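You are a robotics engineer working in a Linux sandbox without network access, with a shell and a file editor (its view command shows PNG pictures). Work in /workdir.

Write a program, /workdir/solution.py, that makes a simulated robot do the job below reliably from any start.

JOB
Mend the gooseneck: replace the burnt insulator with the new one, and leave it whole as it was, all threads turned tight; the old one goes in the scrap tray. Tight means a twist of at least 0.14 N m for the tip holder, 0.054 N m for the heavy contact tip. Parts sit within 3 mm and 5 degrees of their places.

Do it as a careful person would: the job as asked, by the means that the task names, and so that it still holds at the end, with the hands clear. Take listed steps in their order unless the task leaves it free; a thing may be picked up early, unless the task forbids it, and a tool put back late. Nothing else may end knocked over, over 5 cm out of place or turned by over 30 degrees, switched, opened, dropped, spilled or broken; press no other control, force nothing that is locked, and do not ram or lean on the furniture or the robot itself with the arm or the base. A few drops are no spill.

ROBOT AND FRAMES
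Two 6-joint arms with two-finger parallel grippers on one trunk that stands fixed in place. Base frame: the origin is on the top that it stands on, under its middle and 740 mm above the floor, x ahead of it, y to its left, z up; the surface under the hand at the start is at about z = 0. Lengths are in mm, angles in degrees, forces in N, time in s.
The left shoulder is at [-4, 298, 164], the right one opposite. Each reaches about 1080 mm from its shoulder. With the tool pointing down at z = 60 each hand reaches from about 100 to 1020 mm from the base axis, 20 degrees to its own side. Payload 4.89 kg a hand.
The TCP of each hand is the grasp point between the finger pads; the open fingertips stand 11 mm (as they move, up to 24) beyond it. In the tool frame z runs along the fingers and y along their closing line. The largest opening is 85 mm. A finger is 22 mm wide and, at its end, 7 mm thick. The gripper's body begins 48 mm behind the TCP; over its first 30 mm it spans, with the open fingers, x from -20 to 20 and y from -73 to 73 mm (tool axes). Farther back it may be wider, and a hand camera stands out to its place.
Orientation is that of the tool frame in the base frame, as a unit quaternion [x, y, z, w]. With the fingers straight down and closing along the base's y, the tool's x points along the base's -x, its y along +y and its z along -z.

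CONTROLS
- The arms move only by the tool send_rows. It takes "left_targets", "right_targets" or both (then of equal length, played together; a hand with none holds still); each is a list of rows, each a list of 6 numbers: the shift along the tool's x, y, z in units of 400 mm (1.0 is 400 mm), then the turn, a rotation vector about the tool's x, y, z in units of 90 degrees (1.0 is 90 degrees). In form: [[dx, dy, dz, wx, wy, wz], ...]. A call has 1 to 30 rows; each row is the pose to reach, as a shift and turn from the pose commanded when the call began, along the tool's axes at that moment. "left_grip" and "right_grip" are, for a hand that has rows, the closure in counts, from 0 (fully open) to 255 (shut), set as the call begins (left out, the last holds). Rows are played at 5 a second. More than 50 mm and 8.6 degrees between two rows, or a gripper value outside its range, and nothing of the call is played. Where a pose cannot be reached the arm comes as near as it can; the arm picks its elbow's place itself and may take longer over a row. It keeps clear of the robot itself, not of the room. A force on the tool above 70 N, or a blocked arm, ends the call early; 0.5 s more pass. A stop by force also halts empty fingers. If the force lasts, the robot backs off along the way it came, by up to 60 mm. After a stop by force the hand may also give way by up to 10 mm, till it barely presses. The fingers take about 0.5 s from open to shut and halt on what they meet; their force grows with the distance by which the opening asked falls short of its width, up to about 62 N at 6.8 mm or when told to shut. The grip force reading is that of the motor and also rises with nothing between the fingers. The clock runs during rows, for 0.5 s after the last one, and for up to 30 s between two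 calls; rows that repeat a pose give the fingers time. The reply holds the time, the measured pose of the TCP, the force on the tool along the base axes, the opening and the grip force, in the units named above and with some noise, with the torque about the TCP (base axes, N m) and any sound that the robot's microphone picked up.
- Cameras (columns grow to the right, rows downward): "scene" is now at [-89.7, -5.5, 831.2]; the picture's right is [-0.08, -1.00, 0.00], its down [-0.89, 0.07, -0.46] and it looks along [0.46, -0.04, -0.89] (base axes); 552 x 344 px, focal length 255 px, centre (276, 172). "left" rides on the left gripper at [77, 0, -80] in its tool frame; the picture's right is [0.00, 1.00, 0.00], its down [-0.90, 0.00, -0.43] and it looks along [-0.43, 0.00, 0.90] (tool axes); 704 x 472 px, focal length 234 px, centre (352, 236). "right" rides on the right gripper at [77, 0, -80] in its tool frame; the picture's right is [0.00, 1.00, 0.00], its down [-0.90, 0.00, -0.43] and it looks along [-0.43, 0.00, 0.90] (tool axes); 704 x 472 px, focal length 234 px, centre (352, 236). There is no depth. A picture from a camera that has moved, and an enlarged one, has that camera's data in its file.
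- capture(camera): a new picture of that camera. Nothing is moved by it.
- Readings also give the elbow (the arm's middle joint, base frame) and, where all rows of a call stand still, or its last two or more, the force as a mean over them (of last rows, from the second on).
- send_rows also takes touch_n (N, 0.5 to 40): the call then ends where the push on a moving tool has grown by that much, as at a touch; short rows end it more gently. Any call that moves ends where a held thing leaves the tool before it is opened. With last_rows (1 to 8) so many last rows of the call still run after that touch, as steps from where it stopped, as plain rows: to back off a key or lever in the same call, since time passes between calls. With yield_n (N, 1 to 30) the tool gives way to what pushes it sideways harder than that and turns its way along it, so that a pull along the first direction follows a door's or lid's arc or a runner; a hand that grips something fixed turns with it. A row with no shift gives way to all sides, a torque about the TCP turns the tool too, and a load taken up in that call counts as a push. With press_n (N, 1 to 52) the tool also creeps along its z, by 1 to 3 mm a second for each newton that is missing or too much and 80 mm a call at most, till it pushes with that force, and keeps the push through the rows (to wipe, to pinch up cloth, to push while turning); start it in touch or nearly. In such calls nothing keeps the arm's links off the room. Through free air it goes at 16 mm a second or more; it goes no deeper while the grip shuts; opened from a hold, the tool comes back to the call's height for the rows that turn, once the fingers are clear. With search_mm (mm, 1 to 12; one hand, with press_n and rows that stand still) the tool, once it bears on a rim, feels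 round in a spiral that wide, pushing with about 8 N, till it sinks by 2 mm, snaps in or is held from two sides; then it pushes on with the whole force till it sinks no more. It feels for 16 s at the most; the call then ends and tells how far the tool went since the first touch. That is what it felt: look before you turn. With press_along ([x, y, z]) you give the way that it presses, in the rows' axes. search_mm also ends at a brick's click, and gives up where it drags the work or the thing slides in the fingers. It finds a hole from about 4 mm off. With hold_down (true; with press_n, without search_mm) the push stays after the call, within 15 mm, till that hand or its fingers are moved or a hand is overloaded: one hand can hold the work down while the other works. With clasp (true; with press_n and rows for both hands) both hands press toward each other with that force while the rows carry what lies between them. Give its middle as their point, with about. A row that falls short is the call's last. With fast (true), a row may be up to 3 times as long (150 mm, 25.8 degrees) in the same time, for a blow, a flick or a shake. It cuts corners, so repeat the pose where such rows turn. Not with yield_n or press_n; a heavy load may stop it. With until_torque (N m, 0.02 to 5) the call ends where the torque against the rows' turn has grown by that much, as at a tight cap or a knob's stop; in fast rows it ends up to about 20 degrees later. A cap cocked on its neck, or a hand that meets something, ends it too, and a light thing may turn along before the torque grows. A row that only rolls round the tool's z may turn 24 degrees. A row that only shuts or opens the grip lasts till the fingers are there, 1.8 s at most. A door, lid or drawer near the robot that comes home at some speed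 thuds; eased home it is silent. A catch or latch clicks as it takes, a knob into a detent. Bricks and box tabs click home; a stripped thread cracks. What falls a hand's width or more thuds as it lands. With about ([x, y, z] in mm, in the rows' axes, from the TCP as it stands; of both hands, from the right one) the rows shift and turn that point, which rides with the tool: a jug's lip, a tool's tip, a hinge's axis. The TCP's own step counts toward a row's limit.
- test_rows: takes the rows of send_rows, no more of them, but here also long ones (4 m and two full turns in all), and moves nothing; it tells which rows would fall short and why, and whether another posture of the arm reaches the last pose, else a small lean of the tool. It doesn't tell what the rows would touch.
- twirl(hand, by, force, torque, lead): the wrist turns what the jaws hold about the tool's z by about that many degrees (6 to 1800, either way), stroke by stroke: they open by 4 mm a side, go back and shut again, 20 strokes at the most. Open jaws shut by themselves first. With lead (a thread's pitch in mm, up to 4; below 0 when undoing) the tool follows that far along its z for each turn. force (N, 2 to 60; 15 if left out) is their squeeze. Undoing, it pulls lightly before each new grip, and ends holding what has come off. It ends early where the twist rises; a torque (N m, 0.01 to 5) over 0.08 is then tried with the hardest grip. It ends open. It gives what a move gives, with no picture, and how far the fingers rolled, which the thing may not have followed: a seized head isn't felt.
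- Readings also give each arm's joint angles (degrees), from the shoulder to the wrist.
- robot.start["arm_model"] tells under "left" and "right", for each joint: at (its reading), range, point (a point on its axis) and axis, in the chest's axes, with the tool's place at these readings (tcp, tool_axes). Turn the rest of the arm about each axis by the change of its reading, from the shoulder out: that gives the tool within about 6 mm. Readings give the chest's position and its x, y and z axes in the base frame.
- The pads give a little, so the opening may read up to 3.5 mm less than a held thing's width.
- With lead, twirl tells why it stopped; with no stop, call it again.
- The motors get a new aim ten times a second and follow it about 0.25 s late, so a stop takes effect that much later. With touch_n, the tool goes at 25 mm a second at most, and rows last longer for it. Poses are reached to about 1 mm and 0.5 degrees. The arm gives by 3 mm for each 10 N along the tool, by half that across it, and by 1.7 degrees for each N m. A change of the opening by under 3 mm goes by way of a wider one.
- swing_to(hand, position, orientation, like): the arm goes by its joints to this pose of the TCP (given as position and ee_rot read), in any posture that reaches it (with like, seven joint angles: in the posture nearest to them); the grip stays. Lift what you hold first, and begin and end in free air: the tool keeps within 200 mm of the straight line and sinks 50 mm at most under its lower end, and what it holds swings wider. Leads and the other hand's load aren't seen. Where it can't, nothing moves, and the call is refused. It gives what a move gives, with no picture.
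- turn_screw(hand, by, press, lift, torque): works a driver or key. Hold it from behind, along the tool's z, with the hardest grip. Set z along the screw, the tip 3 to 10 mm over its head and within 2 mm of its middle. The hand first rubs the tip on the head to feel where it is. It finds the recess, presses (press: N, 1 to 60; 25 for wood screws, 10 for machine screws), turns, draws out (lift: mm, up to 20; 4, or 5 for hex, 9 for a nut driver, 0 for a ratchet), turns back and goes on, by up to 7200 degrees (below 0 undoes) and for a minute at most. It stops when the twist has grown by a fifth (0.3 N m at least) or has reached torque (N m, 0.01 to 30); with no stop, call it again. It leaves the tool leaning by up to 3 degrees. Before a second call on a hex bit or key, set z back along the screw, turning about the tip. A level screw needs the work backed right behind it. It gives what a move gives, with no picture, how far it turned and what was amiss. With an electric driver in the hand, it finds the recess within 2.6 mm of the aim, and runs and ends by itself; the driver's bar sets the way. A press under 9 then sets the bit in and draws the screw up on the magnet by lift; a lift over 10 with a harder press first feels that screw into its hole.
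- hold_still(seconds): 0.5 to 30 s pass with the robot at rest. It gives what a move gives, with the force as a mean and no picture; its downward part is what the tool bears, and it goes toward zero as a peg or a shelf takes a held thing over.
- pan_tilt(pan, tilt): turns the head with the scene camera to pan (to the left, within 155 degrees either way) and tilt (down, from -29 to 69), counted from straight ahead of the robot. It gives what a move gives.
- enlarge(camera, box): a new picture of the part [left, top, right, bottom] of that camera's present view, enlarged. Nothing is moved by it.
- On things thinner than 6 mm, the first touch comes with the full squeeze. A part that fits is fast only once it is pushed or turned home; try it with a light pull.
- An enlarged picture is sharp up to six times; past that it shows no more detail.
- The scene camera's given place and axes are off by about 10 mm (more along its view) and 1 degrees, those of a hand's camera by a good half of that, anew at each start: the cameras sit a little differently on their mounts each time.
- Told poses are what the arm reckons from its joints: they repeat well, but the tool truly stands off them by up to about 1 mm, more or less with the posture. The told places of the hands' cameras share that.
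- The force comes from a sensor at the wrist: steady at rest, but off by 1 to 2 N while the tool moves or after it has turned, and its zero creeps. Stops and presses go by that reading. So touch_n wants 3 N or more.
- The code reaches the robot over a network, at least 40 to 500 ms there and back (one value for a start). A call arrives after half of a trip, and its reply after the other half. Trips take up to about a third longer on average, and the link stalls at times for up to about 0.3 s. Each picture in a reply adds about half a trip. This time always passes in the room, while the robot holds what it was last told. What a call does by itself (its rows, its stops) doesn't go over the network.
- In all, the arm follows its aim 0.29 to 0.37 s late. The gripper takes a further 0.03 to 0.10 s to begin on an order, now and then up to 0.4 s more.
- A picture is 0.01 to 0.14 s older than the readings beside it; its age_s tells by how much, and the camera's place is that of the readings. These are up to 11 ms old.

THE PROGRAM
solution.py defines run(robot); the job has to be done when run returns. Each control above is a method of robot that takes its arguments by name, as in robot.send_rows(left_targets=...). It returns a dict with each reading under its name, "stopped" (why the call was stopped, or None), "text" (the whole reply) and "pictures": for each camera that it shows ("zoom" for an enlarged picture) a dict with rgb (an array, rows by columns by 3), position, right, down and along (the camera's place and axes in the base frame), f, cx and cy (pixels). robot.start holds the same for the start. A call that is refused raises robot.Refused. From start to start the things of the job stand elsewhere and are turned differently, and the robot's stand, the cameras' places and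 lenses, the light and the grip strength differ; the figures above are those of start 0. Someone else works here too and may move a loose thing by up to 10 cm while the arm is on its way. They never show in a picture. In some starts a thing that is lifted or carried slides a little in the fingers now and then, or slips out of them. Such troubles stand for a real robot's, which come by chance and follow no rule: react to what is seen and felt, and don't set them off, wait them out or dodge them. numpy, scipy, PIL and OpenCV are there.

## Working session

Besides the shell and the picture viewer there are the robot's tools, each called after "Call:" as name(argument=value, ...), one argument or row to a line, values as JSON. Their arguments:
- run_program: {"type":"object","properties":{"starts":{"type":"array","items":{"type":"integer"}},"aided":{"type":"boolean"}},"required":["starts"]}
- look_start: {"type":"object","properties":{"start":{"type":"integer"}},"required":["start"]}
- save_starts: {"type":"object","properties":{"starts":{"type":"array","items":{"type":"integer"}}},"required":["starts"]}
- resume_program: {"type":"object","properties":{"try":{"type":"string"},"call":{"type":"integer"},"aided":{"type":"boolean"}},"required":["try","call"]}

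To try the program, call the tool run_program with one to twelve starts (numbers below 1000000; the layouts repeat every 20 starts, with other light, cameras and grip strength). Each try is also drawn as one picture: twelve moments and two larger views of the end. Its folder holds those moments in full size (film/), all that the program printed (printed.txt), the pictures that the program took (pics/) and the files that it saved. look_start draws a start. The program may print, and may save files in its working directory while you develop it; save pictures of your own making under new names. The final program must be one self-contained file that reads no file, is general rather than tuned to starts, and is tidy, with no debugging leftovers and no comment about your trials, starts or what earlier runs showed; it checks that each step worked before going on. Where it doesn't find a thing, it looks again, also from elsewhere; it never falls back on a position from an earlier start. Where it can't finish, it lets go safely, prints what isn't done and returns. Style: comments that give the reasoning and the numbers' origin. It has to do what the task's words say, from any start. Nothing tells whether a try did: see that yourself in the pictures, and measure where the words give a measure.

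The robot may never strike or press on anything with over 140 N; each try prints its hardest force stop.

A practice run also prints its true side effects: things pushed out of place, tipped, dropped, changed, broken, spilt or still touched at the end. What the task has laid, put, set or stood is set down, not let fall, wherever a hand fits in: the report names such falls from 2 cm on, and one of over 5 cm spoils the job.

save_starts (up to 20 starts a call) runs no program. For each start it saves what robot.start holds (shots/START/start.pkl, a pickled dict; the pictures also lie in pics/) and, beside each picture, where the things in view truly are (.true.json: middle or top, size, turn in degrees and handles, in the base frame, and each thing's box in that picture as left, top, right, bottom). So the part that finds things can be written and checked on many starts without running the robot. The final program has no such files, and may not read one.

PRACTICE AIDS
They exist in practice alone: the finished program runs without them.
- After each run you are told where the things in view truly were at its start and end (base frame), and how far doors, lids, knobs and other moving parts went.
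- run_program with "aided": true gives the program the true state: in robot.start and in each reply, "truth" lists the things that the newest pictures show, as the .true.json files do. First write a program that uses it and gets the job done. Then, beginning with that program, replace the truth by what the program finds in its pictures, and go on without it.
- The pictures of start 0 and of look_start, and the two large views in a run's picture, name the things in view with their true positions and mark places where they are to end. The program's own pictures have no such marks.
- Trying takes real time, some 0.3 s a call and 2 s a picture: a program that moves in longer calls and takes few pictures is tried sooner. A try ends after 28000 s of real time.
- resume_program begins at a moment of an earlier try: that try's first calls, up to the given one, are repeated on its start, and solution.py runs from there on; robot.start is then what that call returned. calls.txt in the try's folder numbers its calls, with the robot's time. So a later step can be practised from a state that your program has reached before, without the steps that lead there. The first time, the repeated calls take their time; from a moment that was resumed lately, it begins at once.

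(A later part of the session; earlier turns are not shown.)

```bash
cd /workdir && sed -n 1,520p solution.py
```

```text
"""Replace the burnt insulator of a welding gooseneck.

From the stand upward the neck carries the insulator, a seat ring, the tip holder with its contact tip, a gas
diffuser and the nozzle. Holder and tip are threaded, the nozzle snaps over a spring, and the rest is slid on.
One hand takes the parts off from the top, stands them aside, puts the burnt insulator in the scrap tray and
builds the neck up again round the new one.

Things are found by fitting the outlines of their shapes to the lines in the hand camera's pictures. Each step is
checked by sight or by feel, and is tried again from a fresh look if it has not worked.
Lengths are in mm, angles in degrees, forces in N and torques in N m.
"""

import functools
import itertools

import cv2
import numpy as np
from scipy.spatial.transform import Rotation

UP = np.array([0.0, 0.0, 1.0])
FLIP = np.diag([-1.0, 1.0, -1.0])


class Stuck(Exception):
    """The job cannot go on."""


class Setback(Exception):
    """A step went wrong in a way that a fresh look and a new attempt can mend."""


# ---------------------------------------------------------------- poses

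def unit(v):
    return v / (np.linalg.norm(v, axis=-1, keepdims=True) + 1e-12)


def turn(rotvec):
    """The matrix of a rotation vector in degrees."""
    return cv2.Rodrigues(np.radians(np.asarray(rotvec, float)))[0]


def rotvec_of(matrix):
    return Rotation.from_matrix(matrix).as_rotvec(degrees=True)


def angle_between(a, b):
    return np.degrees(np.arctan2(np.linalg.norm(np.cross(a, b)), a @ b))


def swing(a, b):
    """The shortest rotation that takes direction a to direction b."""
    return turn(unit(np.cross(a, b)) * angle_between(a, b))


def tilted(R, tilt):
    """These axes, turned the shortest way until z is that far from upright."""
    return turn(unit(np.cross(R[:, 2], UP)) * (angle_between(R[:, 2], UP) - tilt)) @ R


def wrapped(angle, middle=0.0, period=360):
    return (angle - middle + period / 2) % period - period / 2 + middle


def pointing_down(yaw):
    """The tool's axes with the fingers straight down. At yaw 0 the camera is on the robot's side."""
    return turn(yaw * UP) @ FLIP


class Pose:
    """A frame: its origin p and its axes, the columns of R."""

    def __init__(self, p=(0, 0, 0), R=np.eye(3)):
        self.p, self.R = np.array(p, float), np.array(R, float)

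    def __matmul__(self, other):
        return Pose(self.outward(other.p), self.R @ other.R)

    @property
    def axis(self):
        return self.R[:, 2]

    @property
    def tilt(self):
        return angle_between(self.axis, UP)

    @property
    def upper_side(self):
        """The angle about the axis, from x, of the side that is highest."""
        return np.degrees(np.arctan2(self.R[2, 1], self.R[2, 0]))

    def inverse(self):
        return Pose(-self.p @ self.R, self.R.T)

    def outward(self, points):
        return np.asarray(points) @ self.R.T + self.p

    def inward(self, points):
        return (np.asarray(points) - self.p) @ self.R

    def shifted(self, by):
        return Pose(self.p + by, self.R)

    def at_height(self, z):
        return Pose([self.p[0], self.p[1], z], self.R)


# ---------------------------------------------------------------- shapes

class Turned:
    """A round or six-sided piece. The profile lists (radius, z) counter-clockwise round its section;
    a hexagon's radius is that of its corners, which lie on x, so that two flats face along y."""

    CELL, BORDER = 0.25, 6.0

    def __init__(self, colour, profile, sides=40, at=(0, 0, 0)):
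        self.colour, self.sides, self.at = colour, sides, np.array(at, float)
        self.profile = profile = np.array(profile, float)
        around = np.arange(sides) * 2 * np.pi / sides
        self.loops = self.at + [np.c_[r * np.cos(around), r * np.sin(around), np.full(sides, z)] for r, z in profile]
        # Distances to the profile are tabled once, mirrored so that the axis does not count as a surface.
        self.low = np.array([-profile[:, 0].max(), profile[:, 1].min()]) - self.BORDER
        self.high = profile.max(0) + self.BORDER
        section = np.zeros(np.ceil((self.high - self.low) / self.CELL + 2).astype(int)[::-1], np.uint8)
        for side in (1, -1):
            cv2.fillPoly(section, [np.rint((profile * [side, 1] - self.low) / self.CELL).astype(np.int32)], 1)
        self.table = self.CELL * (cv2.distanceTransform(1 - section, cv2.DIST_L2, 5)
                                  - cv2.distanceTransform(section, cv2.DIST_L2, 5))

    def moved(self, by):
        return Turned(self.colour, self.profile, self.sides, self.at + by)

    def distance(self, points):
        points = points - self.at
        x, y = np.abs(points[..., 0]), np.abs(points[..., 1])
        radius = np.maximum(x + y / 3 ** 0.5, 2 * y / 3 ** 0.5) if self.sides == 6 else np.hypot(x, y)
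        r, z = np.minimum(radius, self.high[0]), np.clip(points[..., 2], self.low[1], self.high[1])
        tabled = self.table[((z - self.low[1]) / self.CELL + 0.5).astype(int),
                            ((r - self.low[0]) / self.CELL + 0.5).astype(int)]
        return tabled + np.hypot(radius - r, points[..., 2] - z)


class Box:
    """A block between two opposite corners."""

    def __init__(self, colour, a, b):
        self.colour, self.low, self.high = colour, np.minimum(a, b).astype(float), np.maximum(a, b).astype(float)
        middle, half = (self.low + self.high)[:2] / 2, (self.high - self.low)[:2] / 2
        corners = half * [[1, 1], [-1, 1], [-1, -1], [1, -1]]
        self.loops = np.array([np.c_[middle + scale * corners, np.full(4, z)] for scale, z in
                               ((0, self.low[2]), (1, self.low[2]), (1, self.high[2]), (0, self.high[2]))])

    def distance(self, points):
        beyond = np.maximum(self.low - points, points - self.high)
        return np.linalg.norm(np.maximum(beyond, 0), axis=-1) + np.minimum(beyond.max(-1), 0)

    def skin(self, step):
        """Points on the surface, at most step apart."""
        lines = [np.linspace(a, b, int(np.ceil((b - a) / step)) + 1) for a, b in zip(self.low, self.high)]
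        points = np.stack(np.meshgrid(*lines), -1).reshape(-1, 3)
        return points[self.distance(points) > -1e-6]


class Shape:
    """Pieces that move as one, with sample points on all edges of their facets."""

    def __init__(self, *pieces, step=1.6):
        self.pieces = pieces
        samples = []
        for number, piece in enumerate(pieces):
            here = piece.loops
            beside, above = np.roll(here, -1, 1), np.roll(here, -1, 0)
            facet = unit(np.cross(np.roll(above, -1, 1) - here, above - beside))
            for ends, neighbour in ((beside, np.roll(facet, 1, 0)), (above, np.roll(facet, 1, 1))):
                for a, b, m, n in zip(*(v.reshape(-1, 3) for v in (here, ends, facet, neighbour))):
                    length = np.linalg.norm(b - a)
                    if length > 0.01 and m @ m > 0.5 and n @ n > 0.5:
                        count = max(1, round(length / step))
                        samples += [np.r_[a + (b - a) * (k + 0.5) / count, unit(b - a), m, n, length / count, number]
                                    for k in range(count)]
        samples = np.array(samples)
        self.points, self.tangents, self.normals, self.neighbours = np.hsplit(samples[:, :12], 4)
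        self.lengths, self.owners = samples[:, 12], samples[:, 13].astype(int)
        # Facets that meet at over 30 degrees are lit differently enough to show a line.
        self.crease = (self.normals * self.neighbours).sum(1) < np.cos(np.radians(30))
        self.middle = (self.points.min(0) + self.points.max(0)) / 2
        self.radius = np.linalg.norm(self.points - self.middle, axis=1).max()
        self.height = self.points[:, 2].max()

    def distance(self, points):
        return np.min([piece.distance(points) for piece in self.pieces], axis=0)

    def resting(self, R, spot):
        """The pose with these axes that has the middle over the spot and the lowest point at its height."""
        middle = R @ self.middle
        return Pose(spot - [middle[0], middle[1], (self.points @ R[2]).min()], R)

    def seen_from(self, eye):
        """The samples that show as lines from there, and a thinned set of those that show plain surface."""
        sight = eye - self.points
        one, other = (sight * self.normals).sum(1) > 0, (sight * self.neighbours).sum(1) > 0
        lines = np.flatnonzero((one != other) | (self.crease & one))
        plain = np.flatnonzero(one & other)
        plain = plain[::max(1, len(plain) // 70)]
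        both = np.r_[lines, plain]
        starts, rays = self.points[both], unit(sight[both]) + 1e-9
        free = np.ones(len(both), bool)
        for piece in self.pieces:
            # Each sight line is probed only where it crosses the piece's bounding box.
            bounds = np.array([piece.loops.min((0, 1)), piece.loops.max((0, 1))])
            crossings = (bounds[:, None] - starts) / rays
            enter, leave = np.maximum(crossings.min(0).max(1), 0), crossings.max(0).min(1)
            near = np.flatnonzero(free & (leave > enter + 0.8))
            probes = starts[near] + rays[near] * np.linspace(enter[near], leave[near], 22)[1:-1, :, None]
            free[near] = piece.distance(probes).min(0) > -0.4
        return lines[free[:len(lines)]], plain[free[len(lines):]]


# ---------------------------------------------------------------- the gooseneck and its surroundings
# All sizes are the things' own, in mm, measured in close pictures to about 0.2 mm.

# Ranges of log(red / green), log(blue / green) and log(green), each less the bench's value, which takes
# out the camera's exposure and colour cast. They span a material's lit and shaded sides.
COLOURS = {
    "blue": ((-0.35, -0.10), (0.28, 0.60), (-1.5, -0.4)),
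    "dark": ((-0.13, -0.03), (0.11, 0.22), (-1.5, -0.5)),
    "red": ((0.62, 1.40), (-0.05, 0.12), (-2.2, -0.2)),
    "brass": ((0.10, 0.32), (-1.10, -0.25), (-2.5, 0.0)),
    "copper": ((0.25, 0.65), (-0.50, -0.10), (-2.7, 0.0)),
    "pink": ((0.13, 0.33), (-0.01, 0.11), (-1.6, 0.15)),
    "steel": ((-0.10, 0.00), (0.04, 0.19), (-1.4, 0.2)),
    "white": ((-0.04, 0.03), (0.00, 0.08), (-1.0, 0.45)),
    "burnt": ((0.00, 0.60), (-0.03, 0.11), (-3.0, -0.95)),
}


def sleeve(colour, bore, *steps):
    """A tube made of (radius, top) steps, each with a 0.7 mm chamfer on its upper edge."""
    profile, z = [(bore, 0)], 0
    for radius, top in steps:
        profile += [(radius, z), (radius, top - 0.7), (radius - 0.7, top)]
        z = top
    return Turned(colour, profile + [(bore, z)])


def rod(colour, *outline, sides=40):
    return Turned(colour, [(0, outline[0][1]), *outline, (0, outline[-1][1])], sides)


class Part:
    """A loose part. Its frame has the origin in the middle of its foot and z along its axis.

    seat: the height of its foot on the neck.   width: the jaws' opening on it.
    bite: how far over the foot the fingertips end when they come along the axis.
    waist: the same when they come from the side, where the pads' 22 mm have to miss a wider foot.
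    lying: the tilt of its axis when it lies on its side."""

    def __init__(self, name, pieces, seat, width, bite, waist, lying, reversible=False):
        self.name, self.shape, self.seat, self.width = name, Shape(*pieces), seat, width
        self.bite, self.waist, self.lying, self.reversible = bite, waist, lying, reversible
        self.six_sided = pieces[0].sides == 6
        self.spins = range(0, 360, 60 if self.six_sided else 10)
        self.girth = 2 * np.hypot(*self.shape.points[:, :2].T).max()
        self.waist_width = 2 * pieces[1].profile[:, 0].max() if self.six_sided else width
        self.top = seat + self.shape.height

    def reversed(self, pose):
        return pose @ Pose(self.shape.height * UP, FLIP)


NEW, BURNT = (Part(name, [sleeve(colour, 7.35, (14.0, 10.8), (10.5, 31.6))], 85.1, 20.8, 14.0, 22.5, 100)
              for name, colour in (("new insulator", "white"), ("burnt insulator", "burnt")))
RING = Part("seat ring", [sleeve("steel", 10.85, (15.6, 9.6))], 96.2, 30.9, 1.5, 10.5, 90, reversible=True)
# The contact tip stays in its holder: the diffuser's 13.9 mm bore passes over the tip's 13.1 mm corners.
HOLDER = Part("tip holder", [rod("brass", (10.3, 0), (10.3, 13.9), sides=6),
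                             rod("brass", (6.6, 13.9), (6.6, 33.2), (6.0, 33.8)),
                             rod("copper", (6.55, 33.8), (6.55, 50.9), (3.6, 58.0), sides=6)],
              116.7, 17.6, 2.5, 25.5, 95)
DIFFUSER = Part("gas diffuser", [sleeve("pink", 6.95, (10.1, 18.6))], 130.9, 20.0, 2.5, 10.5, 90, reversible=True)
NOZZLE = Part("nozzle", [Turned("copper", [(11.3, 0), (14, 0), (14, 36), (13.2, 54), (10.6, 72.1), (8.45, 72.1),
                                           (11.3, 46)])], 106.0, 28.0, 20.5, 28.0, 90)
PARTS = NOZZLE, DIFFUSER, HOLDER, RING, BURNT, NEW
TIP_WIDTH, TIP_BITE = 11.3, 36.0

# The stand, in a frame on the bench under the neck's axis.
PLATE = Box("blue", (-39.4, -49.6, 0), (39.4, 49.6, 7.8))
BLOCK = Box("blue", (-18.7, -21.3, 7.8), (18.7, 21.3, 40.7))
SCREWS = [rod("steel", (5.5, 7.8), (5.5, 9.4), (4.1, 9.4), (4.1, 13.0), sides=20).moved((x, y, 0))
          for x in (-28.1, 28.1) for y in (-38.1, 38.1)]
CLAMP_SCREW = Box("steel", (-27, -5.5, 19), (-18.7, 5.5, 31))
STUD_TOP = 125.6
POST = [rod("blue", (12.1, 40.7), (12.1, 78)), rod("brass", (12.6, 78), (12.6, 85)),
        rod("brass", (7.05, 85), (7.05, 116), (6.05, 117)), rod("brass", (4.9, 117), (4.9, 124.7), (4.0, STUD_TOP))]
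FOOT = Shape(PLATE, BLOCK, *SCREWS)
BOARD = Shape(Box("dark", (-85, -60, 0), (85, 60, 13)), step=4)
TRAY = Shape(Box("red", (-60, -50, 0), (60, 50, 4)),
             *(Box("red", (x * side, y * side, 4), (60 * side, 50 * side, 25))
               for x, y in ((-60, 47), (57, -50)) for side in (1, -1)), step=4)


@functools.lru_cache(maxsize=None)
def gooseneck(*parts):
    """The stand with these parts on their seats."""
    fitted = [piece.moved(part.seat * UP) for part in parts for piece in part.shape.pieces]
    return Shape(*FOOT.pieces, *POST, *fitted)


# ---------------------------------------------------------------- the robot

# The foot and bracket of the scene camera's mast, in the base frame.
MAST = rod("dark", (58, 0), (58, 50)), Box("dark", (-150, -28, 0), (74, 28, 105))

# The camera's place on the tool, as the robot's data give it; how it truly sits is measured at each start.
CAMERA_MOUNT = Pose([77, 0, -79.4], np.array([[0, 1, 0], [-0.90283, 0, -0.43], [-0.43, 0, 0.90283]]).T)


def fingertip(opening):
    """How far the fingertips stand beyond the TCP: they swing on 57.5 mm links, from 11 mm when open to 24 mm."""
    return np.sqrt(57.5 ** 2 - (opening / 2 - 5.7) ** 2) - 33


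def fingers(opening, grown=0.0):
    """Pad, back and knuckle of both fingers in the tool's frame."""
    tip, half = fingertip(opening) + grown, opening / 2
    return [Box("dark", (-wide - grown, side * (half + inner), tip - far),
                (wide + grown, side * (half + outer + grown), tip - near))
            for side in (1, -1)
            for wide, inner, outer, near, far in ((11, 0, 7.5, 0, 38), (8, 7, 14, 4, 38), (14, 2, 32, 38, 60))]


# The links and body as in the robot's data, and the camera round its place.
WRIST_BEHIND_TCP = 242
PALM = np.vstack([Box("dark", (-20, -73, -78), (20, 73, -48)).skin(7),
                  Shape(rod("dark", (38, -WRIST_BEHIND_TCP), (38, -78), sides=30), step=8).points,
                  Box("dark", (55, -25, -105), (100, 25, -58)).skin(7)])
# The space under a wrist joint: its 60 mm radius, and 55 mm for whatever else is on the bench.
WRIST_JOINT = Box("dark", (-60, -60, -115), (60, 60, -114)).skin(12)


@functools.lru_cache(maxsize=None)
def finger_points(*openings):
    return np.vstack([box.skin(4) for opening in openings for box in fingers(opening)])


# ---------------------------------------------------------------- seeing

class View:
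    """A picture with its camera. The camera's frame has x to the right, y down and z along the view."""

    BINS = 8

    def __init__(self, picture, tcp, error, bench):
        self.rgb, self.f = picture["rgb"], picture["f"]
        self.centre = np.array([picture["cx"], picture["cy"]]) - 0.5
        self.size = np.array(self.rgb.shape[1::-1])
        # The picture's axes have more digits than the tool's; its place is taken from the TCP's reading, so
        # that what is seen and where the hand is sent share one frame.
        self.tool = Pose(tcp, np.array([picture[k] for k in ("right", "down", "along")]).T @ CAMERA_MOUNT.R.T)
        self.told = self.tool @ CAMERA_MOUNT
        self.camera = self.told @ error
        # Logarithms make contrasts independent of the exposure; the offset keeps the grain of dark areas small.
        smooth = cv2.GaussianBlur(self.rgb.astype(np.float32), (0, 0), 0.9)
        level = np.log(smooth + 40)
        gx, gy = (cv2.Sobel(level, cv2.CV_32F, *order, scale=1 / 8) for order in ((1, 0), (0, 1)))
        self.tensor = np.dstack([(gx * gx).sum(2), (gx * gy).sum(2), (gy * gy).sum(2)])
        self.grain = 3.5 * np.sqrt(np.median(self.tensor[::4, ::4, 0] + self.tensor[::4, ::4, 2])) + 0.004
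        red, green, blue = np.log(smooth + 6).transpose(2, 0, 1)
        self.tint = np.dstack([red - green, blue - green, green])
        self.bench = np.median(self.tint[::4, ::4], axis=(0, 1)) if bench is None else bench
        self.cover = np.full(self.rgb.shape[:2], np.inf, np.float32)
        self.maps = {}

    def project(self, points, camera=None):
        local = (camera or self.camera).inward(points)
        return self.centre + self.f * local[..., :2] / np.maximum(local[..., 2:], 1)

    def on_level(self, pixels, z):
        """Where the sight lines of these pixels meet the height z."""
        rays = np.c_[(np.reshape(pixels, (-1, 2)) - self.centre) / self.f, np.ones(np.size(pixels) // 2)]
        rays = rays @ self.camera.R.T
        return self.camera.p + rays * (z - self.camera.p[2]) / np.minimum(rays[:, 2:], -1e-3)

    def scale(self, point):
        """Pixels for each mm at that point."""
        return self.f / max(self.camera.inward(point)[2], 1)

    def within(self, pixels, border=2):
        return ((pixels >= border) & (pixels <= self.size - 1 - border)).all(-1)

    def index(self, pixels):
        whole = np.clip(np.rint(pixels), 0, self.size - 1).astype(int)
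        return whole[..., 1], whole[..., 0]

    def hide(self, piece, pose):
        """Note that this piece covers what lies behind its middle."""
        points = pose.outward(piece.loops.reshape(-1, 3))
        depths = self.camera.inward(points)[:, 2]
        if depths.min() > 3:
            mask = np.zeros(self.cover.shape, np.uint8)
            cv2.fillConvexPoly(mask, cv2.convexHull(np.rint(self.project(points)).astype(np.int32)), 1)
            self.cover[(mask > 0) & (self.cover > depths.mean())] = depths.mean()

    def shows(self, points):
        pixels = self.project(points)
        return self.within(pixels) & (self.camera.inward(points)[..., 2] < self.cover[self.index(pixels)])

    def edge(self, tensor, nx, ny):
        """0 to 1: how clearly a line runs across the direction (nx, ny). Grain and corners count for nothing."""
        across = tensor[..., 0] * nx * nx + 2 * tensor[..., 1] * nx * ny + tensor[..., 2] * ny * ny
        total = tensor[..., 0] + tensor[..., 2]
        return (across / (total + 1e-12)) ** 3 * across / (across + self.grain ** 2)

    def lines(self):
        """The pixels on a sharp line. The soft shadows here change by less than 0.02 a pixel."""
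        return self.tensor[..., 0] + self.tensor[..., 2] > (self.grain + 0.02) ** 2

    def edge_maps(self, slack):
        """One map of lines for each direction, widened by slack pixels."""
        if slack not in self.maps:
            disc = cv2.getStructuringElement(cv2.MORPH_ELLIPSE, (2 * slack + 1,) * 2)
            maps = [self.edge(self.tensor, float(np.cos(a)), float(np.sin(a))).astype(np.float32)
                    for a in np.arange(self.BINS) * np.pi / self.BINS]
            self.maps[slack] = np.array([cv2.GaussianBlur(cv2.dilate(m, disc), (0, 0), 0.5 * slack) for m in maps])
        return self.maps[slack]

    def colour_map(self, colour):
        """0 to 1 for each pixel: how well it fits that colour, judged against the bench's."""
        if colour not in self.maps:
            low, high = np.array(COLOURS[colour], np.float32).T
            tint = self.tint - self.bench
            beyond = np.maximum(np.maximum(low - tint, tint - high), 0) / np.float32([0.04, 0.04, 0.12])
            self.maps[colour] = np.exp(-0.5 * (beyond ** 2).sum(2))
        return self.maps[colour]


class Outline:
    """How a shape at a pose would show in a view."""

    def __init__(self, view, shape, pose):
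        self.view, self.shape = view, shape
        lines, plain = shape.seen_from(pose.inward(view.camera.p))
        self.local, self.lengths = shape.points[lines], shape.lengths[lines]
        self.points = pose.outward(self.local)
        self.pixels = view.project(self.points)
        run = unit(view.project(pose.outward(self.local + 0.1 * shape.tangents[lines])) - self.pixels)
        self.normals = run[:, ::-1] * [1, -1]
        self.surface, self.owners = pose.outward(shape.points[plain]), shape.owners[plain]
        self.scale = view.scale(pose.outward(shape.middle))

    def profiles(self, offsets):
        """The picture's contrast and line clarity along each sample's normal."""
        spots = (self.pixels[:, None] + self.normals[:, None] * offsets[:, None]).astype(np.float32)
        tensor = cv2.remap(self.view.tensor, spots[..., 0], spots[..., 1], cv2.INTER_LINEAR)
        clarity = self.view.edge(tensor, self.normals[:, :1], self.normals[:, 1:])
        return np.sqrt(tensor[..., 0] + tensor[..., 2]), clarity

    def pull(self, blur):
        """For each sample: how many pixels away the lines within about blur mm lie, and the weight of that."""
        sigma = max(blur * self.scale, 0.9)
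        offsets = np.arange(-np.ceil(2.5 * sigma + 2), np.ceil(2.5 * sigma + 2) + 0.1, 1.0)
        contrast, clarity = self.profiles(offsets)
        before, here, after = contrast[:, :-2], contrast[:, 1:-1], contrast[:, 2:]
        crest = (here > before) & (here >= after)
        where = offsets[1:-1] + crest * 0.5 * (after - before) / np.maximum(2 * here - before - after, 1e-9)
        votes = crest * clarity[:, 1:-1] * np.exp(-0.5 * (where / sigma) ** 2)
        total = votes.sum(1) + 1e-9
        weights = np.minimum(total, 1) * self.lengths * self.view.shows(self.points)
        return (votes * where).sum(1) / total, weights / sigma

    def match(self):
        """0 to 1: the share of the lines that are there, lessened if the colour is wrong or much is hidden."""
        if len(self.points) == 0:
            return 0.0
        slack = max(0.2 * self.scale, 0.6)
        clarity = self.profiles(np.linspace(-slack, slack, 5))[1].max(1)
        shown = self.lengths * self.view.shows(self.points)
        lines = clarity @ shown / max(shown.sum(), 0.6 * self.lengths.sum())
        seen = self.view.shows(self.surface)
        colour = self.colour_fit(self.view.project(self.surface))[seen]
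        return float(lines * min(1.0, 0.3 + colour.sum() / max(len(colour), 1)))

    def colour_fit(self, pixels):
        fit = np.zeros(pixels.shape[:-1])
        for number, piece in enumerate(self.shape.pieces):
            own = self.owners == number
            fit[..., own] = self.view.colour_map(piece.colour)[self.view.index(pixels[..., own, :])]
        return fit

    def slide(self, reach):
        """Slide the outline over the picture by up to reach mm. Gives the best score and its shift in pixels."""
        view = self.view
        slack = max(1, round(max(0.8, 0.03 * self.shape.radius) * self.scale))
        count = int(reach * self.scale / (1.5 * slack)) + 1
        line = np.arange(-count, count + 1) * 1.5 * slack
        shifts = np.stack(np.meshgrid(line, line), -1).reshape(-1, 1, 2)
        along = np.cumsum(self.lengths)
        some = np.searchsorted(along, (np.arange(90) + 0.5) / 90 * along[-1])
        bins = np.rint(np.arctan2(*self.normals[some].T[::-1]) / np.pi * view.BINS).astype(int) % view.BINS
        pixels = self.pixels[some] + shifts
        rows, columns = view.index(pixels)
        shown = view.within(pixels) & (view.camera.inward(self.points[some])[:, 2] < view.cover[rows, columns])
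        scores = (view.edge_maps(slack)[bins, rows, columns] * shown).sum(1) / np.maximum(shown.sum(1), 0.7 * 90)
        best = np.argsort(scores)[-40:]
        colour = self.colour_fit(view.project(self.surface) + shifts[best]).sum(1) / max(len(self.surface), 1)
        scores = scores[best] * np.minimum(1.0, 0.3 + colour)
        return scores.max(), shifts[best[scores.argmax()], 0]


# From this catching distance on, the nearest line is often the wrong one, so the outline is slid as a whole.
SLIDING = 6


def solve(arrange, spread, blurs):
    """Adjust some numbers, from zero, until the outlines lie on the pictures' lines.

    arrange(numbers) lists (view, camera, shape, pose); spread is how far each number may plausibly
    stray; blurs are the catching distances in mm, from coarse to fine."""
    spread = np.array(spread, float)
    numbers = np.zeros(len(spread))
    for blur in blurs:
```

```bash
cd /workdir && sed -n 520,1080p solution.py
```

```text
    for blur in blurs:
        normal, gradient = np.diag(spread ** -2), -numbers * spread ** -2
        nudged = [arrange(numbers + 0.01 * step) for step in np.eye(len(numbers))]
        for k, (view, camera, shape, pose) in enumerate(arrange(numbers)):
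            view.camera = camera
            outline = Outline(view, shape, pose)
            if blur < SLIDING:
                offsets, weights = outline.pull(blur)
            else:
                score, shift = outline.slide(blur)
                offsets, weights = outline.normals @ shift, outline.lengths * score / outline.lengths.sum() * 5
            slopes = np.array([((view.project(other[k][3].outward(outline.local), other[k][1]) - outline.pixels)
                                * outline.normals).sum(1) / 0.01 for other in nudged])
            # Neighbouring samples share their errors: about 10 mm of line make one independent measurement.
            normal += (slopes * weights / 10) @ slopes.T
            gradient += (slopes * weights / 10) @ offsets
        numbers = numbers + np.linalg.solve(normal, gradient)
    return numbers


# Catching distances from the arm's 1 mm of error down to about a pixel of a close view.
BLURS = (1.2, 1.0, 0.8, 0.6, 0.5, 0.4, 0.3, 0.3, 0.2, 0.2, 0.15, 0.15)


def fit(views, shape, pose, spread, axes=np.eye(3), blurs=BLURS):
    """Refine a pose. spread holds three shifts (mm) and three turns (degrees) in the given axes, 0 where fixed.
    Gives the match and the pose."""
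    free = np.flatnonzero(spread)
    pivot = Pose(pose.outward(shape.middle), axes)
    relative = pivot.inverse() @ pose

    def posed(numbers):
        change = np.zeros(6)
        change[free] = numbers
        return pivot @ Pose(change[:3], turn(change[3:])) @ relative

    best = posed(solve(lambda n: [(v, v.camera, shape, posed(n)) for v in views], np.array(spread)[free], blurs))
    return float(np.mean([Outline(v, shape, best).match() for v in views])), best


# ---------------------------------------------------------------- moving

# At this height of the TCP the foot of a held nozzle is 25 mm over the contact tip.
TRAVEL_Z = 245
# Steps in mm a row. The arm stops 0.3 s late, so that a touch at CREEP adds about 10 N.
SWIFT, STEADY, CREEP = 45, 5, 2
# Twice the force sensor's error while the tool moves.
TOUCH_N = 4


class Hand:
    """One arm: aim is the pose last commanded, pose the one last measured."""

    def __init__(self, robot, side):
        self.robot, self.side = robot, side
        self.shoulder = np.add(robot.start["chest position"], robot.start["arm_model"][side]["point"][0])
        self.read(robot.start)
        self.aim = self.pose
        self.blocked = []

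    def read(self, reply, at_rest=False):
        side = self.side
        self.pose = Pose(reply[f"{side}_position"], Rotation.from_quat(reply[f"{side}_ee_rot"]).as_matrix())
        self.opening, self.twist = reply[f"{side}_gripper_width"], reply[f"{side}_moment"][2]
        self.at_rest = at_rest

    def rest(self):
        if not self.at_rest:
            self.read(self.robot.hold_still(seconds=0.5), at_rest=True)

    def mid_yaw(self, tool):
        """The direction of the arm's plane, which passes the wrist at 133 mm. At this yaw the last joint is in
        the middle of its range of 175 degrees either way."""
        x, y, _ = tool.outward(-WRIST_BEHIND_TCP * UP) - self.shoulder
        return np.degrees(np.arctan2(y, x) + np.arcsin(133 / max(np.hypot(x, y), 133)))

    def angles(self, tool):
        """The tool's lean, as a rotation vector, and its yaw within the wrist's range."""
        lean = swing(-UP, tool.axis)
        return rotvec_of(lean), wrapped(rotvec_of(lean.T @ tool.R @ FLIP)[2], self.mid_yaw(tool))

    def wrist(self, tool):
        """About what the last joint reads at that pose."""
        return self.angles(tool)[1] - self.mid_yaw(tool)

    def joints(self, tool):
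        """The places of the three wrist joints, from the hand to the forearm."""
        centre = tool.outward(-WRIST_BEHIND_TCP * UP)
        sideways = turn(self.mid_yaw(tool) * UP)[:, 1]
        back = centre - 100 * unit(np.cross(tool.axis, sideways))
        return centre, back, back + 127 * sideways

    def within_range(self, tool):
        """A first test of the reach: upper arm and forearm span 817 mm, and the elbow is to stay a little bent."""
        stretch = self.joints(tool.at_height(TRAVEL_Z))[2] - self.shoulder
        return abs(self.wrist(tool)) < 160 and np.linalg.norm(stretch) < 812

    def points(self, tool, *openings):
        """Points on the gripper and the wrist, lowered by what they are to keep free beneath them."""
        return np.vstack([tool.outward(finger_points(*openings)) - UP, tool.outward(PALM) - 4 * UP,
                          *(WRIST_JOINT + joint for joint in self.joints(tool))])

    def route(self, start, goal, step, degrees=8.0):
        (lean, yaw), (last_lean, last_yaw) = self.angles(start), self.angles(goal)
        rotation = np.linalg.norm(last_lean - lean) + abs(last_yaw - yaw)
        count = int(np.ceil(max(np.linalg.norm(goal.p - start.p) / step, rotation / degrees, 1)))
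        return [Pose(start.p + t * (goal.p - start.p),
                     turn(lean + t * (last_lean - lean)) @ pointing_down(yaw + t * (last_yaw - yaw)))
                for t in np.arange(1, count + 1) / count]

    def rows(self, poses):
        rows, last = [], np.zeros(3)
        for pose in poses:
            step = self.aim.inverse() @ pose
            rotvec = rotvec_of(step.R)
            # Past half a turn the rotation vector has to go on growing rather than flip over.
            last = min(rotvec, rotvec - 360 * unit(rotvec), key=lambda v: np.linalg.norm(v - last))
            rows.append(np.r_[step.p / 400, last / 90].tolist())
        return {f"{self.side}_targets": rows}

    def send(self, poses, **options):
        """Play the poses. True if a touch or twist that was asked for ended them; any other stop is a setback."""
        for first in range(0, len(poses), 30):
            some = poses[first:first + 30]
            reply = self.robot.send_rows(**self.rows(some), **options)
            self.read(reply)
            stop = reply["stopped"] or next((key for key in reply if "out of reach" in key), None)
            if not stop:
                self.aim = some[-1]
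            elif "on the row's line" in stop:
                step = self.aim.inverse() @ some[-1]
                share = np.clip(step.p @ self.aim.inward(self.pose.p) / (step.p @ step.p + 1e-9), 0, 1)
                self.aim = self.aim @ Pose(share * step.p, turn(share * rotvec_of(step.R)))
                return True
            else:
                self.aim = self.pose
                if "torque grew" in stop:
                    return True
                self.blocked.append(some[-1])
                raise Setback(stop)
        return False

    def move(self, goal, step=SWIFT, **options):
        return self.send(self.route(self.aim, goal, step), **options)

    def roll(self, degrees, pitch=0.0, step=23.0, **options):
        """Turn about the upright tool's axis, counter-clockwise as seen from above, along a thread of that pitch."""
        count = int(np.ceil(abs(degrees) / step))
        return self.send([self.aim @ Pose(-pitch * angle / 360 * UP, turn(-angle * UP))
                          for angle in np.linspace(0, degrees, count + 1)[1:]], **options)

    def jaws(self, opening):
        """Each mm of opening is three counts."""
        self.send([self.aim], **{f"{self.side}_grip": int(np.clip(255 - 3 * opening, 0, 255))})

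    def rise(self):
        if self.aim.p[2] < TRAVEL_Z - 3:
            self.move(self.aim.at_height(TRAVEL_Z))

    def travel(self, goal, z=TRAVEL_Z):
        """Go up until clear of the work, then on to that height over the goal."""
        self.rise()
        # Each stop leaves the commanded pose a little uncertain; in free air the measured one shows where it is.
        drift = self.aim.inverse() @ self.pose
        if np.linalg.norm(drift.p) > 1.5 or np.linalg.norm(rotvec_of(drift.R)) > 0.7:
            self.rest()
            self.aim = self.pose
        self.move(goal.at_height(z))

    def approach(self, goal, heights, way=UP):
        """Come down on the goal in stages; True if something is touched. The joints' friction leaves the tool up
        to 0.8 mm off, alike from one stage to the next, so each stage allows for what the last one missed."""
        miss = np.zeros(3)
        for height in heights:
            if self.move(goal.shifted(height * way + miss), STEADY, touch_n=TOUCH_N):
                return True
            miss = self.aim.p - self.pose.p
        return False

    def reaches(self, goal):
        """Whether the arm gets there from above. Where it has once been stopped, it does not try again."""
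        if any(np.linalg.norm((goal.p - pose.p)[:2]) < 40 and angle_between(goal.axis, pose.axis) < 15
               for pose in self.blocked if pose.tilt < 160):
            return False
        above = goal.at_height(max(goal.p[2], TRAVEL_Z))
        poses = self.route(self.aim, above, 200, 30) + self.route(above, goal, 40)
        return not any("fall short" in key for key in self.robot.test_rows(**self.rows(poses)))


# ---------------------------------------------------------------- what stands where

class Relief:
    """The heights of some pieces on a 1 mm grid. A hand that is clear of them can come and go straight upward."""

    REACH = 600

    def __init__(self, centre, pieces):
        self.corner = centre[:2] - self.REACH
        self.heights = np.zeros((2 * self.REACH,) * 2, np.float32)
        corners = [pose.outward(piece.loops.reshape(-1, 3)) for piece, pose in pieces]
        for points in sorted(corners, key=lambda p: p[:, 2].max()):
            hull = cv2.convexHull(np.rint(points[:, :2] - self.corner).astype(np.int32))
            cv2.fillConvexPoly(self.heights, hull, points[:, 2].max())
        self.widened = {}

    def at(self, points, margin=0):
        """The highest within margin mm of each point or, for a margin below zero, the lowest."""
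        if margin not in self.widened:
            disc = cv2.getStructuringElement(cv2.MORPH_ELLIPSE, (2 * abs(margin) + 1,) * 2)
            self.widened[margin] = (cv2.dilate if margin > 0 else cv2.erode)(self.heights, disc)
        cells = np.clip(np.rint(points[..., :2] - self.corner), 0, 2 * self.REACH - 1).astype(int)
        return self.widened[margin][cells[..., 1], cells[..., 0]]

    def room(self, points):
        """By how many mm, up to 10, the points could be off sideways and still be clear."""
        return next((margin for margin in (10, 6, 4, 3, 2, 1) if (points[..., 2] > self.at(points, margin)).all()), 0)


class Bench:
    """The poses of the stand, the tray, the board and of each part that is not in the hand or lost."""

    def __init__(self):
        self.neck = self.tray = self.board = None
        self.places = {}

    def furniture(self):
        things = (gooseneck(), self.neck), (TRAY, self.tray), (BOARD, self.board)
        return [(shape, pose) for shape, pose in things if pose]

    def others(self, part):
        return [(other.shape, pose) for other, pose in self.places.items() if other is not part]

    def on_axis(self, pose):
        return np.linalg.norm((pose.p - self.neck.p)[:2]) < 10 and pose.p[2] > NEW.seat - 5

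    def neighbours(self, part):
        """The loose parts that leave less than an open finger's 30 mm beside this one, the nearest first."""
        points = self.places[part].outward(part.shape.points)
        gaps = {other: other.shape.distance(pose.inward(points)).min()
                for other, pose in self.places.items() if other is not part and not self.on_axis(pose)}
        return sorted((other for other in gaps if gaps[other] < 30), key=gaps.get)

    def floor(self, point):
        """The point under this one on which a part would rest: on the plate, tray, board or bench."""
        point = np.array([point[0], point[1], 0.0])
        slabs = [(shape.pieces[0], pose) for shape, pose in self.furniture()]
        return point + UP * max([slab.high[2] for slab, pose in slabs if slab.distance(pose.inward(point + UP)) < 0],
                                default=0.0)

    def relief(self, part):
        """All that a hand has to keep clear of when it handles this part."""
        things = self.furniture() + self.others(part)
        pieces = [(piece, pose) for shape, pose in things for piece in shape.pieces]
        relief = Relief(self.neck.p, pieces + [(CLAMP_SCREW, self.neck)] + [(piece, Pose()) for piece in MAST])
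        # The leaflet, 265 mm high and leaning back by 193 mm, stands somewhere behind the work.
        # The hand keeps out of where it would be if it stood as near as it can.
        foot = max([self.neck.p[0] + 125] + [pose.p[0] + 20 for pose in self.places.values()])
        behind = relief.corner[0] + np.arange(2 * relief.REACH) - foot
        np.maximum(relief.heights, np.clip(behind * 265 / 193, 0, 265), out=relief.heights, casting="unsafe")
        return relief

    def free_spots(self, part, relief):
        """Level spots for a part, the best first: on the board, and a hand's width from the other parts."""
        grid = np.stack(np.meshgrid(np.arange(-130, 111, 10), np.arange(-300, 201, 10), [0]), -1).reshape(-1, 3)
        spots = self.neck.p + grid
        spots[:, 2] = relief.at(spots, 28)
        # A lying part leaves the hand no choice of direction, so it gets 50 mm more.
        apart = np.min([np.linalg.norm((spots - pose.outward(shape.middle))[:, :2], axis=1) - 50 * (pose.tilt > 40)
                        for shape, pose in self.others(part) + [(FOOT, self.neck)]], axis=0)
        from_neck = np.linalg.norm(grid, axis=1)
        on_board = abs(spots[:, 2] - BOARD.height) < 1
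        usable = (spots[:, 2] == relief.at(spots, -28)) & (on_board | (spots[:, 2] == 0))
        usable &= (apart > 55) & (from_neck > 95)
        merit = np.minimum(apart, 70) + 10 * on_board - 0.02 * from_neck + 0.02 * grid[:, 0]
        chosen = []
        for spot in spots[usable][np.argsort(-merit[usable])]:
            if all(np.linalg.norm(spot - other) > 25 for other in chosen):
                chosen.append(spot)
        return chosen

    def spots(self, part, relief):
        """Where to put a part. The burnt insulator goes in the tray, but waits outside while another part is in it."""
        spots = self.free_spots(part, relief)
        if part is not BURNT or any(self.in_tray(one, pose) for one, pose in self.places.items() if one is not part):
            return spots
        inside = self.tray.outward([(x, y, TRAY.pieces[0].high[2]) for x in (0, -30, 30) for y in (0, -20, 20)])
        return [spot for spot in inside if relief.at(spot, int(part.shape.radius)) < spot[2] + 1] + spots

    def in_tray(self, part, pose):
        """The tray measures 114 by 94 mm inside."""
        x, y, _ = self.tray.inward(pose.outward(part.shape.middle))
        return abs(x) < 57 and abs(y) < 47


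# ---------------------------------------------------------------- finding things

# A part that is where it is thought to be matches by 0.6 to 0.95; other things reach about 0.4,
# or 0.5 if the fit is free to tilt the shape.
SURE, SURE_TILTED = 0.5, 0.57


def attitudes(part, leaning=False):
    """The ways in which a part can rest: on its foot, its head, its side or, tipped a little, on an edge."""
    ways = [turn(spin * UP) for spin in ((0, 15, 30, 45) if part.six_sided else (0,))]
    if not part.reversible:
        ways.append(FLIP)
    ways += [turn(yaw * UP) @ turn([part.lying, 0, 0]) for yaw in range(0, 180 if part.reversible else 360, 12)]
    if leaning:
        ways += [turn(yaw * UP) @ turn([tilt, 0, 0]) for tilt, step in ((13, 45), (35, 30), (65, 20), (120, 20))
                 for yaw in range(0, 360, step)]
    return ways


def slabs(view, shape, colour):
    """The poses, each with its match and the best first, of patches that have a flat thing's colour and size."""
    slab = shape.pieces[0]
    size = (slab.high - slab.low)[:2]
    mask = (view.colour_map(colour) > 0.6).astype(np.uint8)
    for operation, width in ((cv2.MORPH_OPEN, 5), (cv2.MORPH_CLOSE, 7)):
        mask = cv2.morphologyEx(mask, operation, np.ones((width, width), np.uint8))
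    found = []
    for contour in cv2.findContours(mask, cv2.RETR_EXTERNAL, cv2.CHAIN_APPROX_SIMPLE)[0]:
        middle, sides, yaw = cv2.minAreaRect(view.on_level(contour, shape.middle[2] / 2)[:, :2].astype(np.float32))
        if (abs(np.sort(sides) / np.sort(size) - 1) < 0.4).all():
            yaw = wrapped(yaw + 90 * ((sides[0] > sides[1]) != (size[0] > size[1])), 0, 180)
            found.append(fit([view], shape, Pose([*middle, 0], turn(yaw * UP)), (20, 20, 0, 0, 0, 10),
                             blurs=(30, 4, 3, 3, 2, 2, 1, 1, 0.5)))
    return sorted(found, key=lambda item: -item[0])


def sightings(view, part, bench):
    """Rough poses, with their match, at which a wide view may show the part."""
    known = np.zeros(view.cover.shape, np.uint8)
    for shape, pose in bench.furniture() + bench.others(part):
        known[view.index(Outline(view, shape, pose).pixels)] = 1
    known = cv2.dilate(known, np.ones((9, 9), np.uint8))
    colour = np.max([view.colour_map(piece.colour) for piece in part.shape.pieces], axis=0)
    colour = cv2.dilate(cv2.erode(colour, np.ones((3, 3), np.uint8)), np.ones((9, 9), np.uint8))
    scale = view.scale(view.on_level(view.size / 2, 0)[0])
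    lines = view.lines() & (known == 0)
    # Farther back the leaflet is in the way of a close look.
    lines[np.nonzero(lines)] = view.on_level(np.argwhere(lines)[:, ::-1], 0)[:, 0] < bench.neck.p[0] + 225
    # Where lines that nothing accounts for crowd round the part's colour, all its attitudes are tried.
    interest = cv2.GaussianBlur(lines * colour, (0, 0), 9 * scale)
    found = []
    while len(found) < 8 and interest.max() > 0.02:
        peak = np.array(cv2.minMaxLoc(interest)[3])
        cv2.circle(interest, peak.tolist(), int(24 * scale), 0, -1)
        trials = []
        for R in attitudes(part):
            middle = part.shape.resting(R, bench.floor(view.on_level(peak, 20)[0])).outward(part.shape.middle)
            pose = part.shape.resting(R, bench.floor(view.on_level(peak, middle[2])[0]))
            score, shift = Outline(view, part.shape, pose).slide(0.8 * part.shape.radius)
            trials.append((score, part.shape.resting(R, bench.floor(view.on_level(peak + shift, middle[2])[0]))))
        found.append(best_of(fit([view], part.shape, pose, (5, 5, 0, 5, 5, 10), blurs=(1.5, 1, 1, 0.5, 0.5))
                             for _, pose in sorted(trials, key=lambda item: -item[0])[:3]))
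    return found


def best_of(scored):
    return max(scored, key=lambda item: item[0], default=(0.0, None))


def pose_in(views, part, middle, bench):
    """The match and pose of a part whose middle is about there, from views of several sides."""
    def refined(rough):
        return fit(views, part.shape, rough, (20, 20, 20, 15, 15, 15), blurs=(14, 2, 2, 1.5, 1.5) + BLURS)

    trials = []
    for R in attitudes(part, leaning=True):
        pose = part.shape.resting(R, bench.floor(middle))
        trials.append((sum(Outline(view, part.shape, pose).slide(14)[0] for view in views), pose))
    score, pose = best_of(refined(pose) for _, pose in sorted(trials, key=lambda item: -item[0])[:4])
    # End for end, a part matches almost as well.
    score, pose = best_of([(score, pose), refined(part.reversed(pose))])
    if part.reversible and pose.tilt > 90:
        pose = part.reversed(pose)
    floor = bench.floor(pose.p)
    if pose.tilt < 3 and abs(pose.p[2] - floor[2]) < 2:
        # It stands flat, which fixes its height and tilt better than the pictures do.
        upright = Pose(floor, tilted(pose.R, 0))
        return fit(views, part.shape, upright, (2, 2, 0, 0, 0, 5))
    return score, pose


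class Eye:
    """The working hand's camera, and all that is found with it."""

    # The TCP's height for wide views, and for close ones: there the fingertips are 13 mm over the nozzle.
    FAR_Z, NEAR_Z = 340, 215

    def __init__(self, hand, bench):
        self.hand, self.bench = hand, bench
        self.whole = hand.robot.start["pictures"][hand.side]
        self.error, self.bench_tint = Pose(), None

    def look(self, point, radius, subject=None):
        """A view that reaches radius mm above and below the point, with what hides the subject marked in it."""
        hand, whole = self.hand, self.whole
        hand.rest()
        x, y, depth = (hand.pose @ CAMERA_MOUNT @ self.error).inward(point)
        size = np.array(whole["rgb"].shape[1::-1])
        # Enlarging shows more detail up to six times, that is down to a twelfth of the picture either way.
        half = size * np.clip(whole["f"] * radius / depth / size[1], 1 / 12, 0.45)
        centre = np.clip(whole["f"] / depth * np.array([x, y]) + [whole["cx"], whole["cy"]], half, size - half)
        reply = hand.robot.enlarge(camera=hand.side, box=np.r_[centre - half, centre + half].astype(int).tolist())
        view = View(reply["pictures"]["zoom"], hand.pose.p, self.error, self.bench_tint)
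        for box in fingers(hand.opening, grown=1.0):
            view.hide(box, view.tool)
        if subject:
            for piece in (BLOCK, *POST):
                view.hide(piece, self.bench.neck)
            for shape, pose in self.bench.others(subject):
                for piece in shape.pieces:
                    view.hide(piece, pose)
        return view

    def over(self, point, z, wrist=50):
        return Pose(point, pointing_down(self.hand.mid_yaw(Pose(point, FLIP)) + wrist)).at_height(z)

    def hover(self, point, z, wrist=50):
        self.hand.travel(self.over(point, z, wrist), z)

    def circle(self, point):
        """Stop over the point with the camera on three sides of it in turn."""
        self.hover(point, self.NEAR_Z, 130)
        for roll in (0, -115, -115):
            self.hand.roll(roll)
            yield

    def find_neck(self):
        """Look down on the bench, from its middle outward, for the stand's blue plate. The views overlap."""
        for x, y in ((300, -100), (300, 200), (300, -350), (500, -100), (500, 250), (200, -100)):
            spot = np.array([x, y, 0.0])
            if not self.hand.reaches(self.over(spot, self.FAR_Z)):
                continue
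            self.hover(spot, self.FAR_Z)
            self.bench_tint = None
            first = self.look(spot, 190)
            self.bench_tint = first.bench
            for _, plate in slabs(first, FOOT, "blue")[:2]:
                # Its picture on the leaflet is not on the bench, so that it seems to move with the camera.
                self.hover(spot + [0, 120, 0], self.FAR_Z)
                second = self.look(plate.p, 110)
                if any(np.linalg.norm(again.p - plate.p) < 15 for _, again in slabs(second, FOOT, "blue")):
                    if self.calibrate(plate, [first, second]):
                        return
        raise Stuck("the gooseneck was not found")

    def calibrate(self, plate, wide):
        """Find the neck's axis and the camera's true place together. Seen from three sides, the plate far below
        and the nozzle's mouth close by fix both to about 0.2 mm."""
        close = []
        for _ in self.circle(plate.p):
            wide.append(self.look(plate.p + 30 * UP, 95))
            close.append(self.look(plate.p + 160 * UP, 38))

        def arrange(numbers, pairs):
            error, neck = Pose(numbers[:3], turn(numbers[3:6])), plate @ Pose([*numbers[6:8], 0], turn(numbers[8] * UP))
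            return [(view, view.told @ error, shape, neck.shifted(height * UP)) for view, shape, height in pairs]

        feet, mouths = [(view, FOOT, 0) for view in wide], [(view, NOZZLE.shape, NOZZLE.seat) for view in close]
        everything = [(view, gooseneck(RING, NOZZLE), 0) for view in wide + close]
        numbers = np.zeros(9)
        for pairs, blurs in ((feet, (30, 3, 3, 2, 2, 1.5, 1, 1)), (feet + mouths, (12,)), (everything, (1.5,) + BLURS)):
            # The camera is off by some 5 mm, more along its view, and half a degree.
            numbers += solve(lambda more: arrange(numbers + more, pairs), (4, 4, 9, 0.5, 0.5, 0.5, 8, 8, 2), blurs)
        matches = []
        for view, view.camera, shape, neck in arrange(numbers, mouths + everything[:len(wide)]):
            matches.append(Outline(view, shape, neck).match())
        if min(matches) < 0.7 * SURE:
            return False
        self.error, self.bench.neck = Pose(numbers[:3], turn(numbers[3:6])), neck
        return True

    def find_flat(self, shape, colour, near):
        """The pose of the tray or the board, or None. The hand moves only if it is not to be seen from here."""
        for shift in (None, (0, 0, 0), (0, 150, 0), (0, -150, 0), (150, 0, 0)):
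            spot = near + (shift or 0)
            if shift and self.hand.reaches(self.over(spot, self.FAR_Z)):
                self.hover(spot, self.FAR_Z)
            score, pose = best_of(slabs(self.look(spot, 220), shape, colour))
            if score > SURE:
                return pose
        return None

    def find_tray(self):
        self.bench.tray = self.find_flat(TRAY, "red", (self.bench.tray or self.bench.neck).p)
        if not self.bench.tray:
            raise Stuck("the scrap tray was not found")

    def find_board(self):
        self.bench.board = self.find_flat(BOARD, "dark", (self.bench.board or self.bench.neck).p)

    def sure(self, score, part, pose, least=SURE):
        """In the tray a part mirrors the red and is partly behind the walls, which takes a third off its match."""
        return score > (2 / 3 * SURE if self.bench.in_tray(part, pose) else least)

    def confirm(self, part, pose):
        """The part's exact pose if it is within a few mm of this one and at its height, else None."""
        view = self.look(pose.outward(part.shape.middle), part.shape.radius + 10, part)
        if view.shows(Outline(view, part.shape, pose).points).mean() < 0.5:
            # Behind the neck it can be neither measured nor missed; the fingers will tell.
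            return pose
        spins = (0, -20, 20) if part.six_sided and pose.tilt < 20 else (0,)
        score, found = best_of(fit([view], part.shape, pose @ Pose(R=turn(spin * UP)), (3, 3, 0, 0, 0, 10), blurs=blurs)
                               for spin in spins for blurs in (BLURS[3:], (SLIDING,) + BLURS))
        return found if self.sure(score, part, found) else None

    def on_neck(self, part):
        """The part's pose if it sits on the neck, at whatever height, else None. Views from opposite sides tell
        its height from its play."""
        neck = self.bench.neck
        highest = HOLDER.top if part in (DIFFUSER, NOZZLE) else STUD_TOP
        views = []
        for wrist in (-60, 100):
            self.hover(neck.p, max(TRAVEL_Z, highest + part.shape.height + 35), wrist)
            views.append(self.look(neck.p + UP * (highest + part.top) / 2, 60, part))

        def best_fit(turns, step, slack, spread):
            trials = [neck @ Pose(z * UP, R) for z in np.arange(part.seat, highest + 1, step) for R in turns]
            trials.sort(key=lambda trial: -sum(Outline(view, part.shape, trial).slide(slack)[0] for view in views))
            return best_of(fit(views, part.shape, trial, spread) for trial in trials[:4])

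        spins = (0, 15, 30, 45) if part.six_sided else (0,)
        score, pose = best_fit([turn(spin * UP) for spin in spins], 1, 0, (1, 1, 3, 2, 2, 10))
        if score < SURE_TILTED or abs(pose.p[2] - part.seat) > 2:
            # Off its seat it may hang cocked on an edge, with its top up to 10 mm aside.
            tilts = np.degrees(np.arctan2([2.5, 5.5, 10], part.shape.height))
            cocked = best_fit([turn(yaw * UP) @ turn([tilt, 0, 0]) for tilt in tilts for yaw in range(0, 360, 30)],
                              2, 1, (4, 4, 4, 15, 15, 10))
            # So much freedom always fits a little better.
            if cocked[0] > max(1.15 * score, SURE_TILTED):
                score, pose = cocked
        return pose if score > SURE else None

    def examine(self, part, middle):
        views = [self.look(middle, part.shape.radius + 25, part) for _ in self.circle(middle)]
        score, pose = pose_in([view for view in views if view.shows(middle)] or views, part, middle, self.bench)
        # It can rest no lower than the bench and no higher than the stand's block.
        lowest = pose.outward(part.shape.points)[:, 2].min()
        return pose if self.sure(score, part, pose, SURE_TILTED) and -3 < lowest < 45 else None

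    def search(self, part, near):
        """Look for a loose part near that point, then round the neck, and then farther and farther away."""
        def looks_at(point, places):
            return sum(np.linalg.norm(point - place) < 15 for place in places)

        offsets = ((0, -60, -130), (0, 0, 50), (-120, -60, -40), (0, -250, 50), (0, 250, 50), (160, 0, 50),
                   (0, -420, -130), (160, -350, 50), (160, 300, 50), (0, 60, 140))
        dismissed = []
        for spot, wrist in [(near * [1, 1, 0], 50)] + [(self.bench.neck.p + [x, y, 0], w) for x, y, w in offsets]:
            if not self.hand.reaches(self.over(spot, self.FAR_Z, wrist)):
                continue
            self.hover(spot, self.FAR_Z, wrist)
            leads = [lead for side in (-110, 110) for lead in
                     sightings(self.look(spot + side * self.hand.pose.R[:, 1], 160, part), part, self.bench)]
            # The best four leads get a close look, but no place gets more than two in all.
            examined = []
            for score, pose in sorted(leads, key=lambda item: -item[0]):
                middle = pose.outward(part.shape.middle)
```

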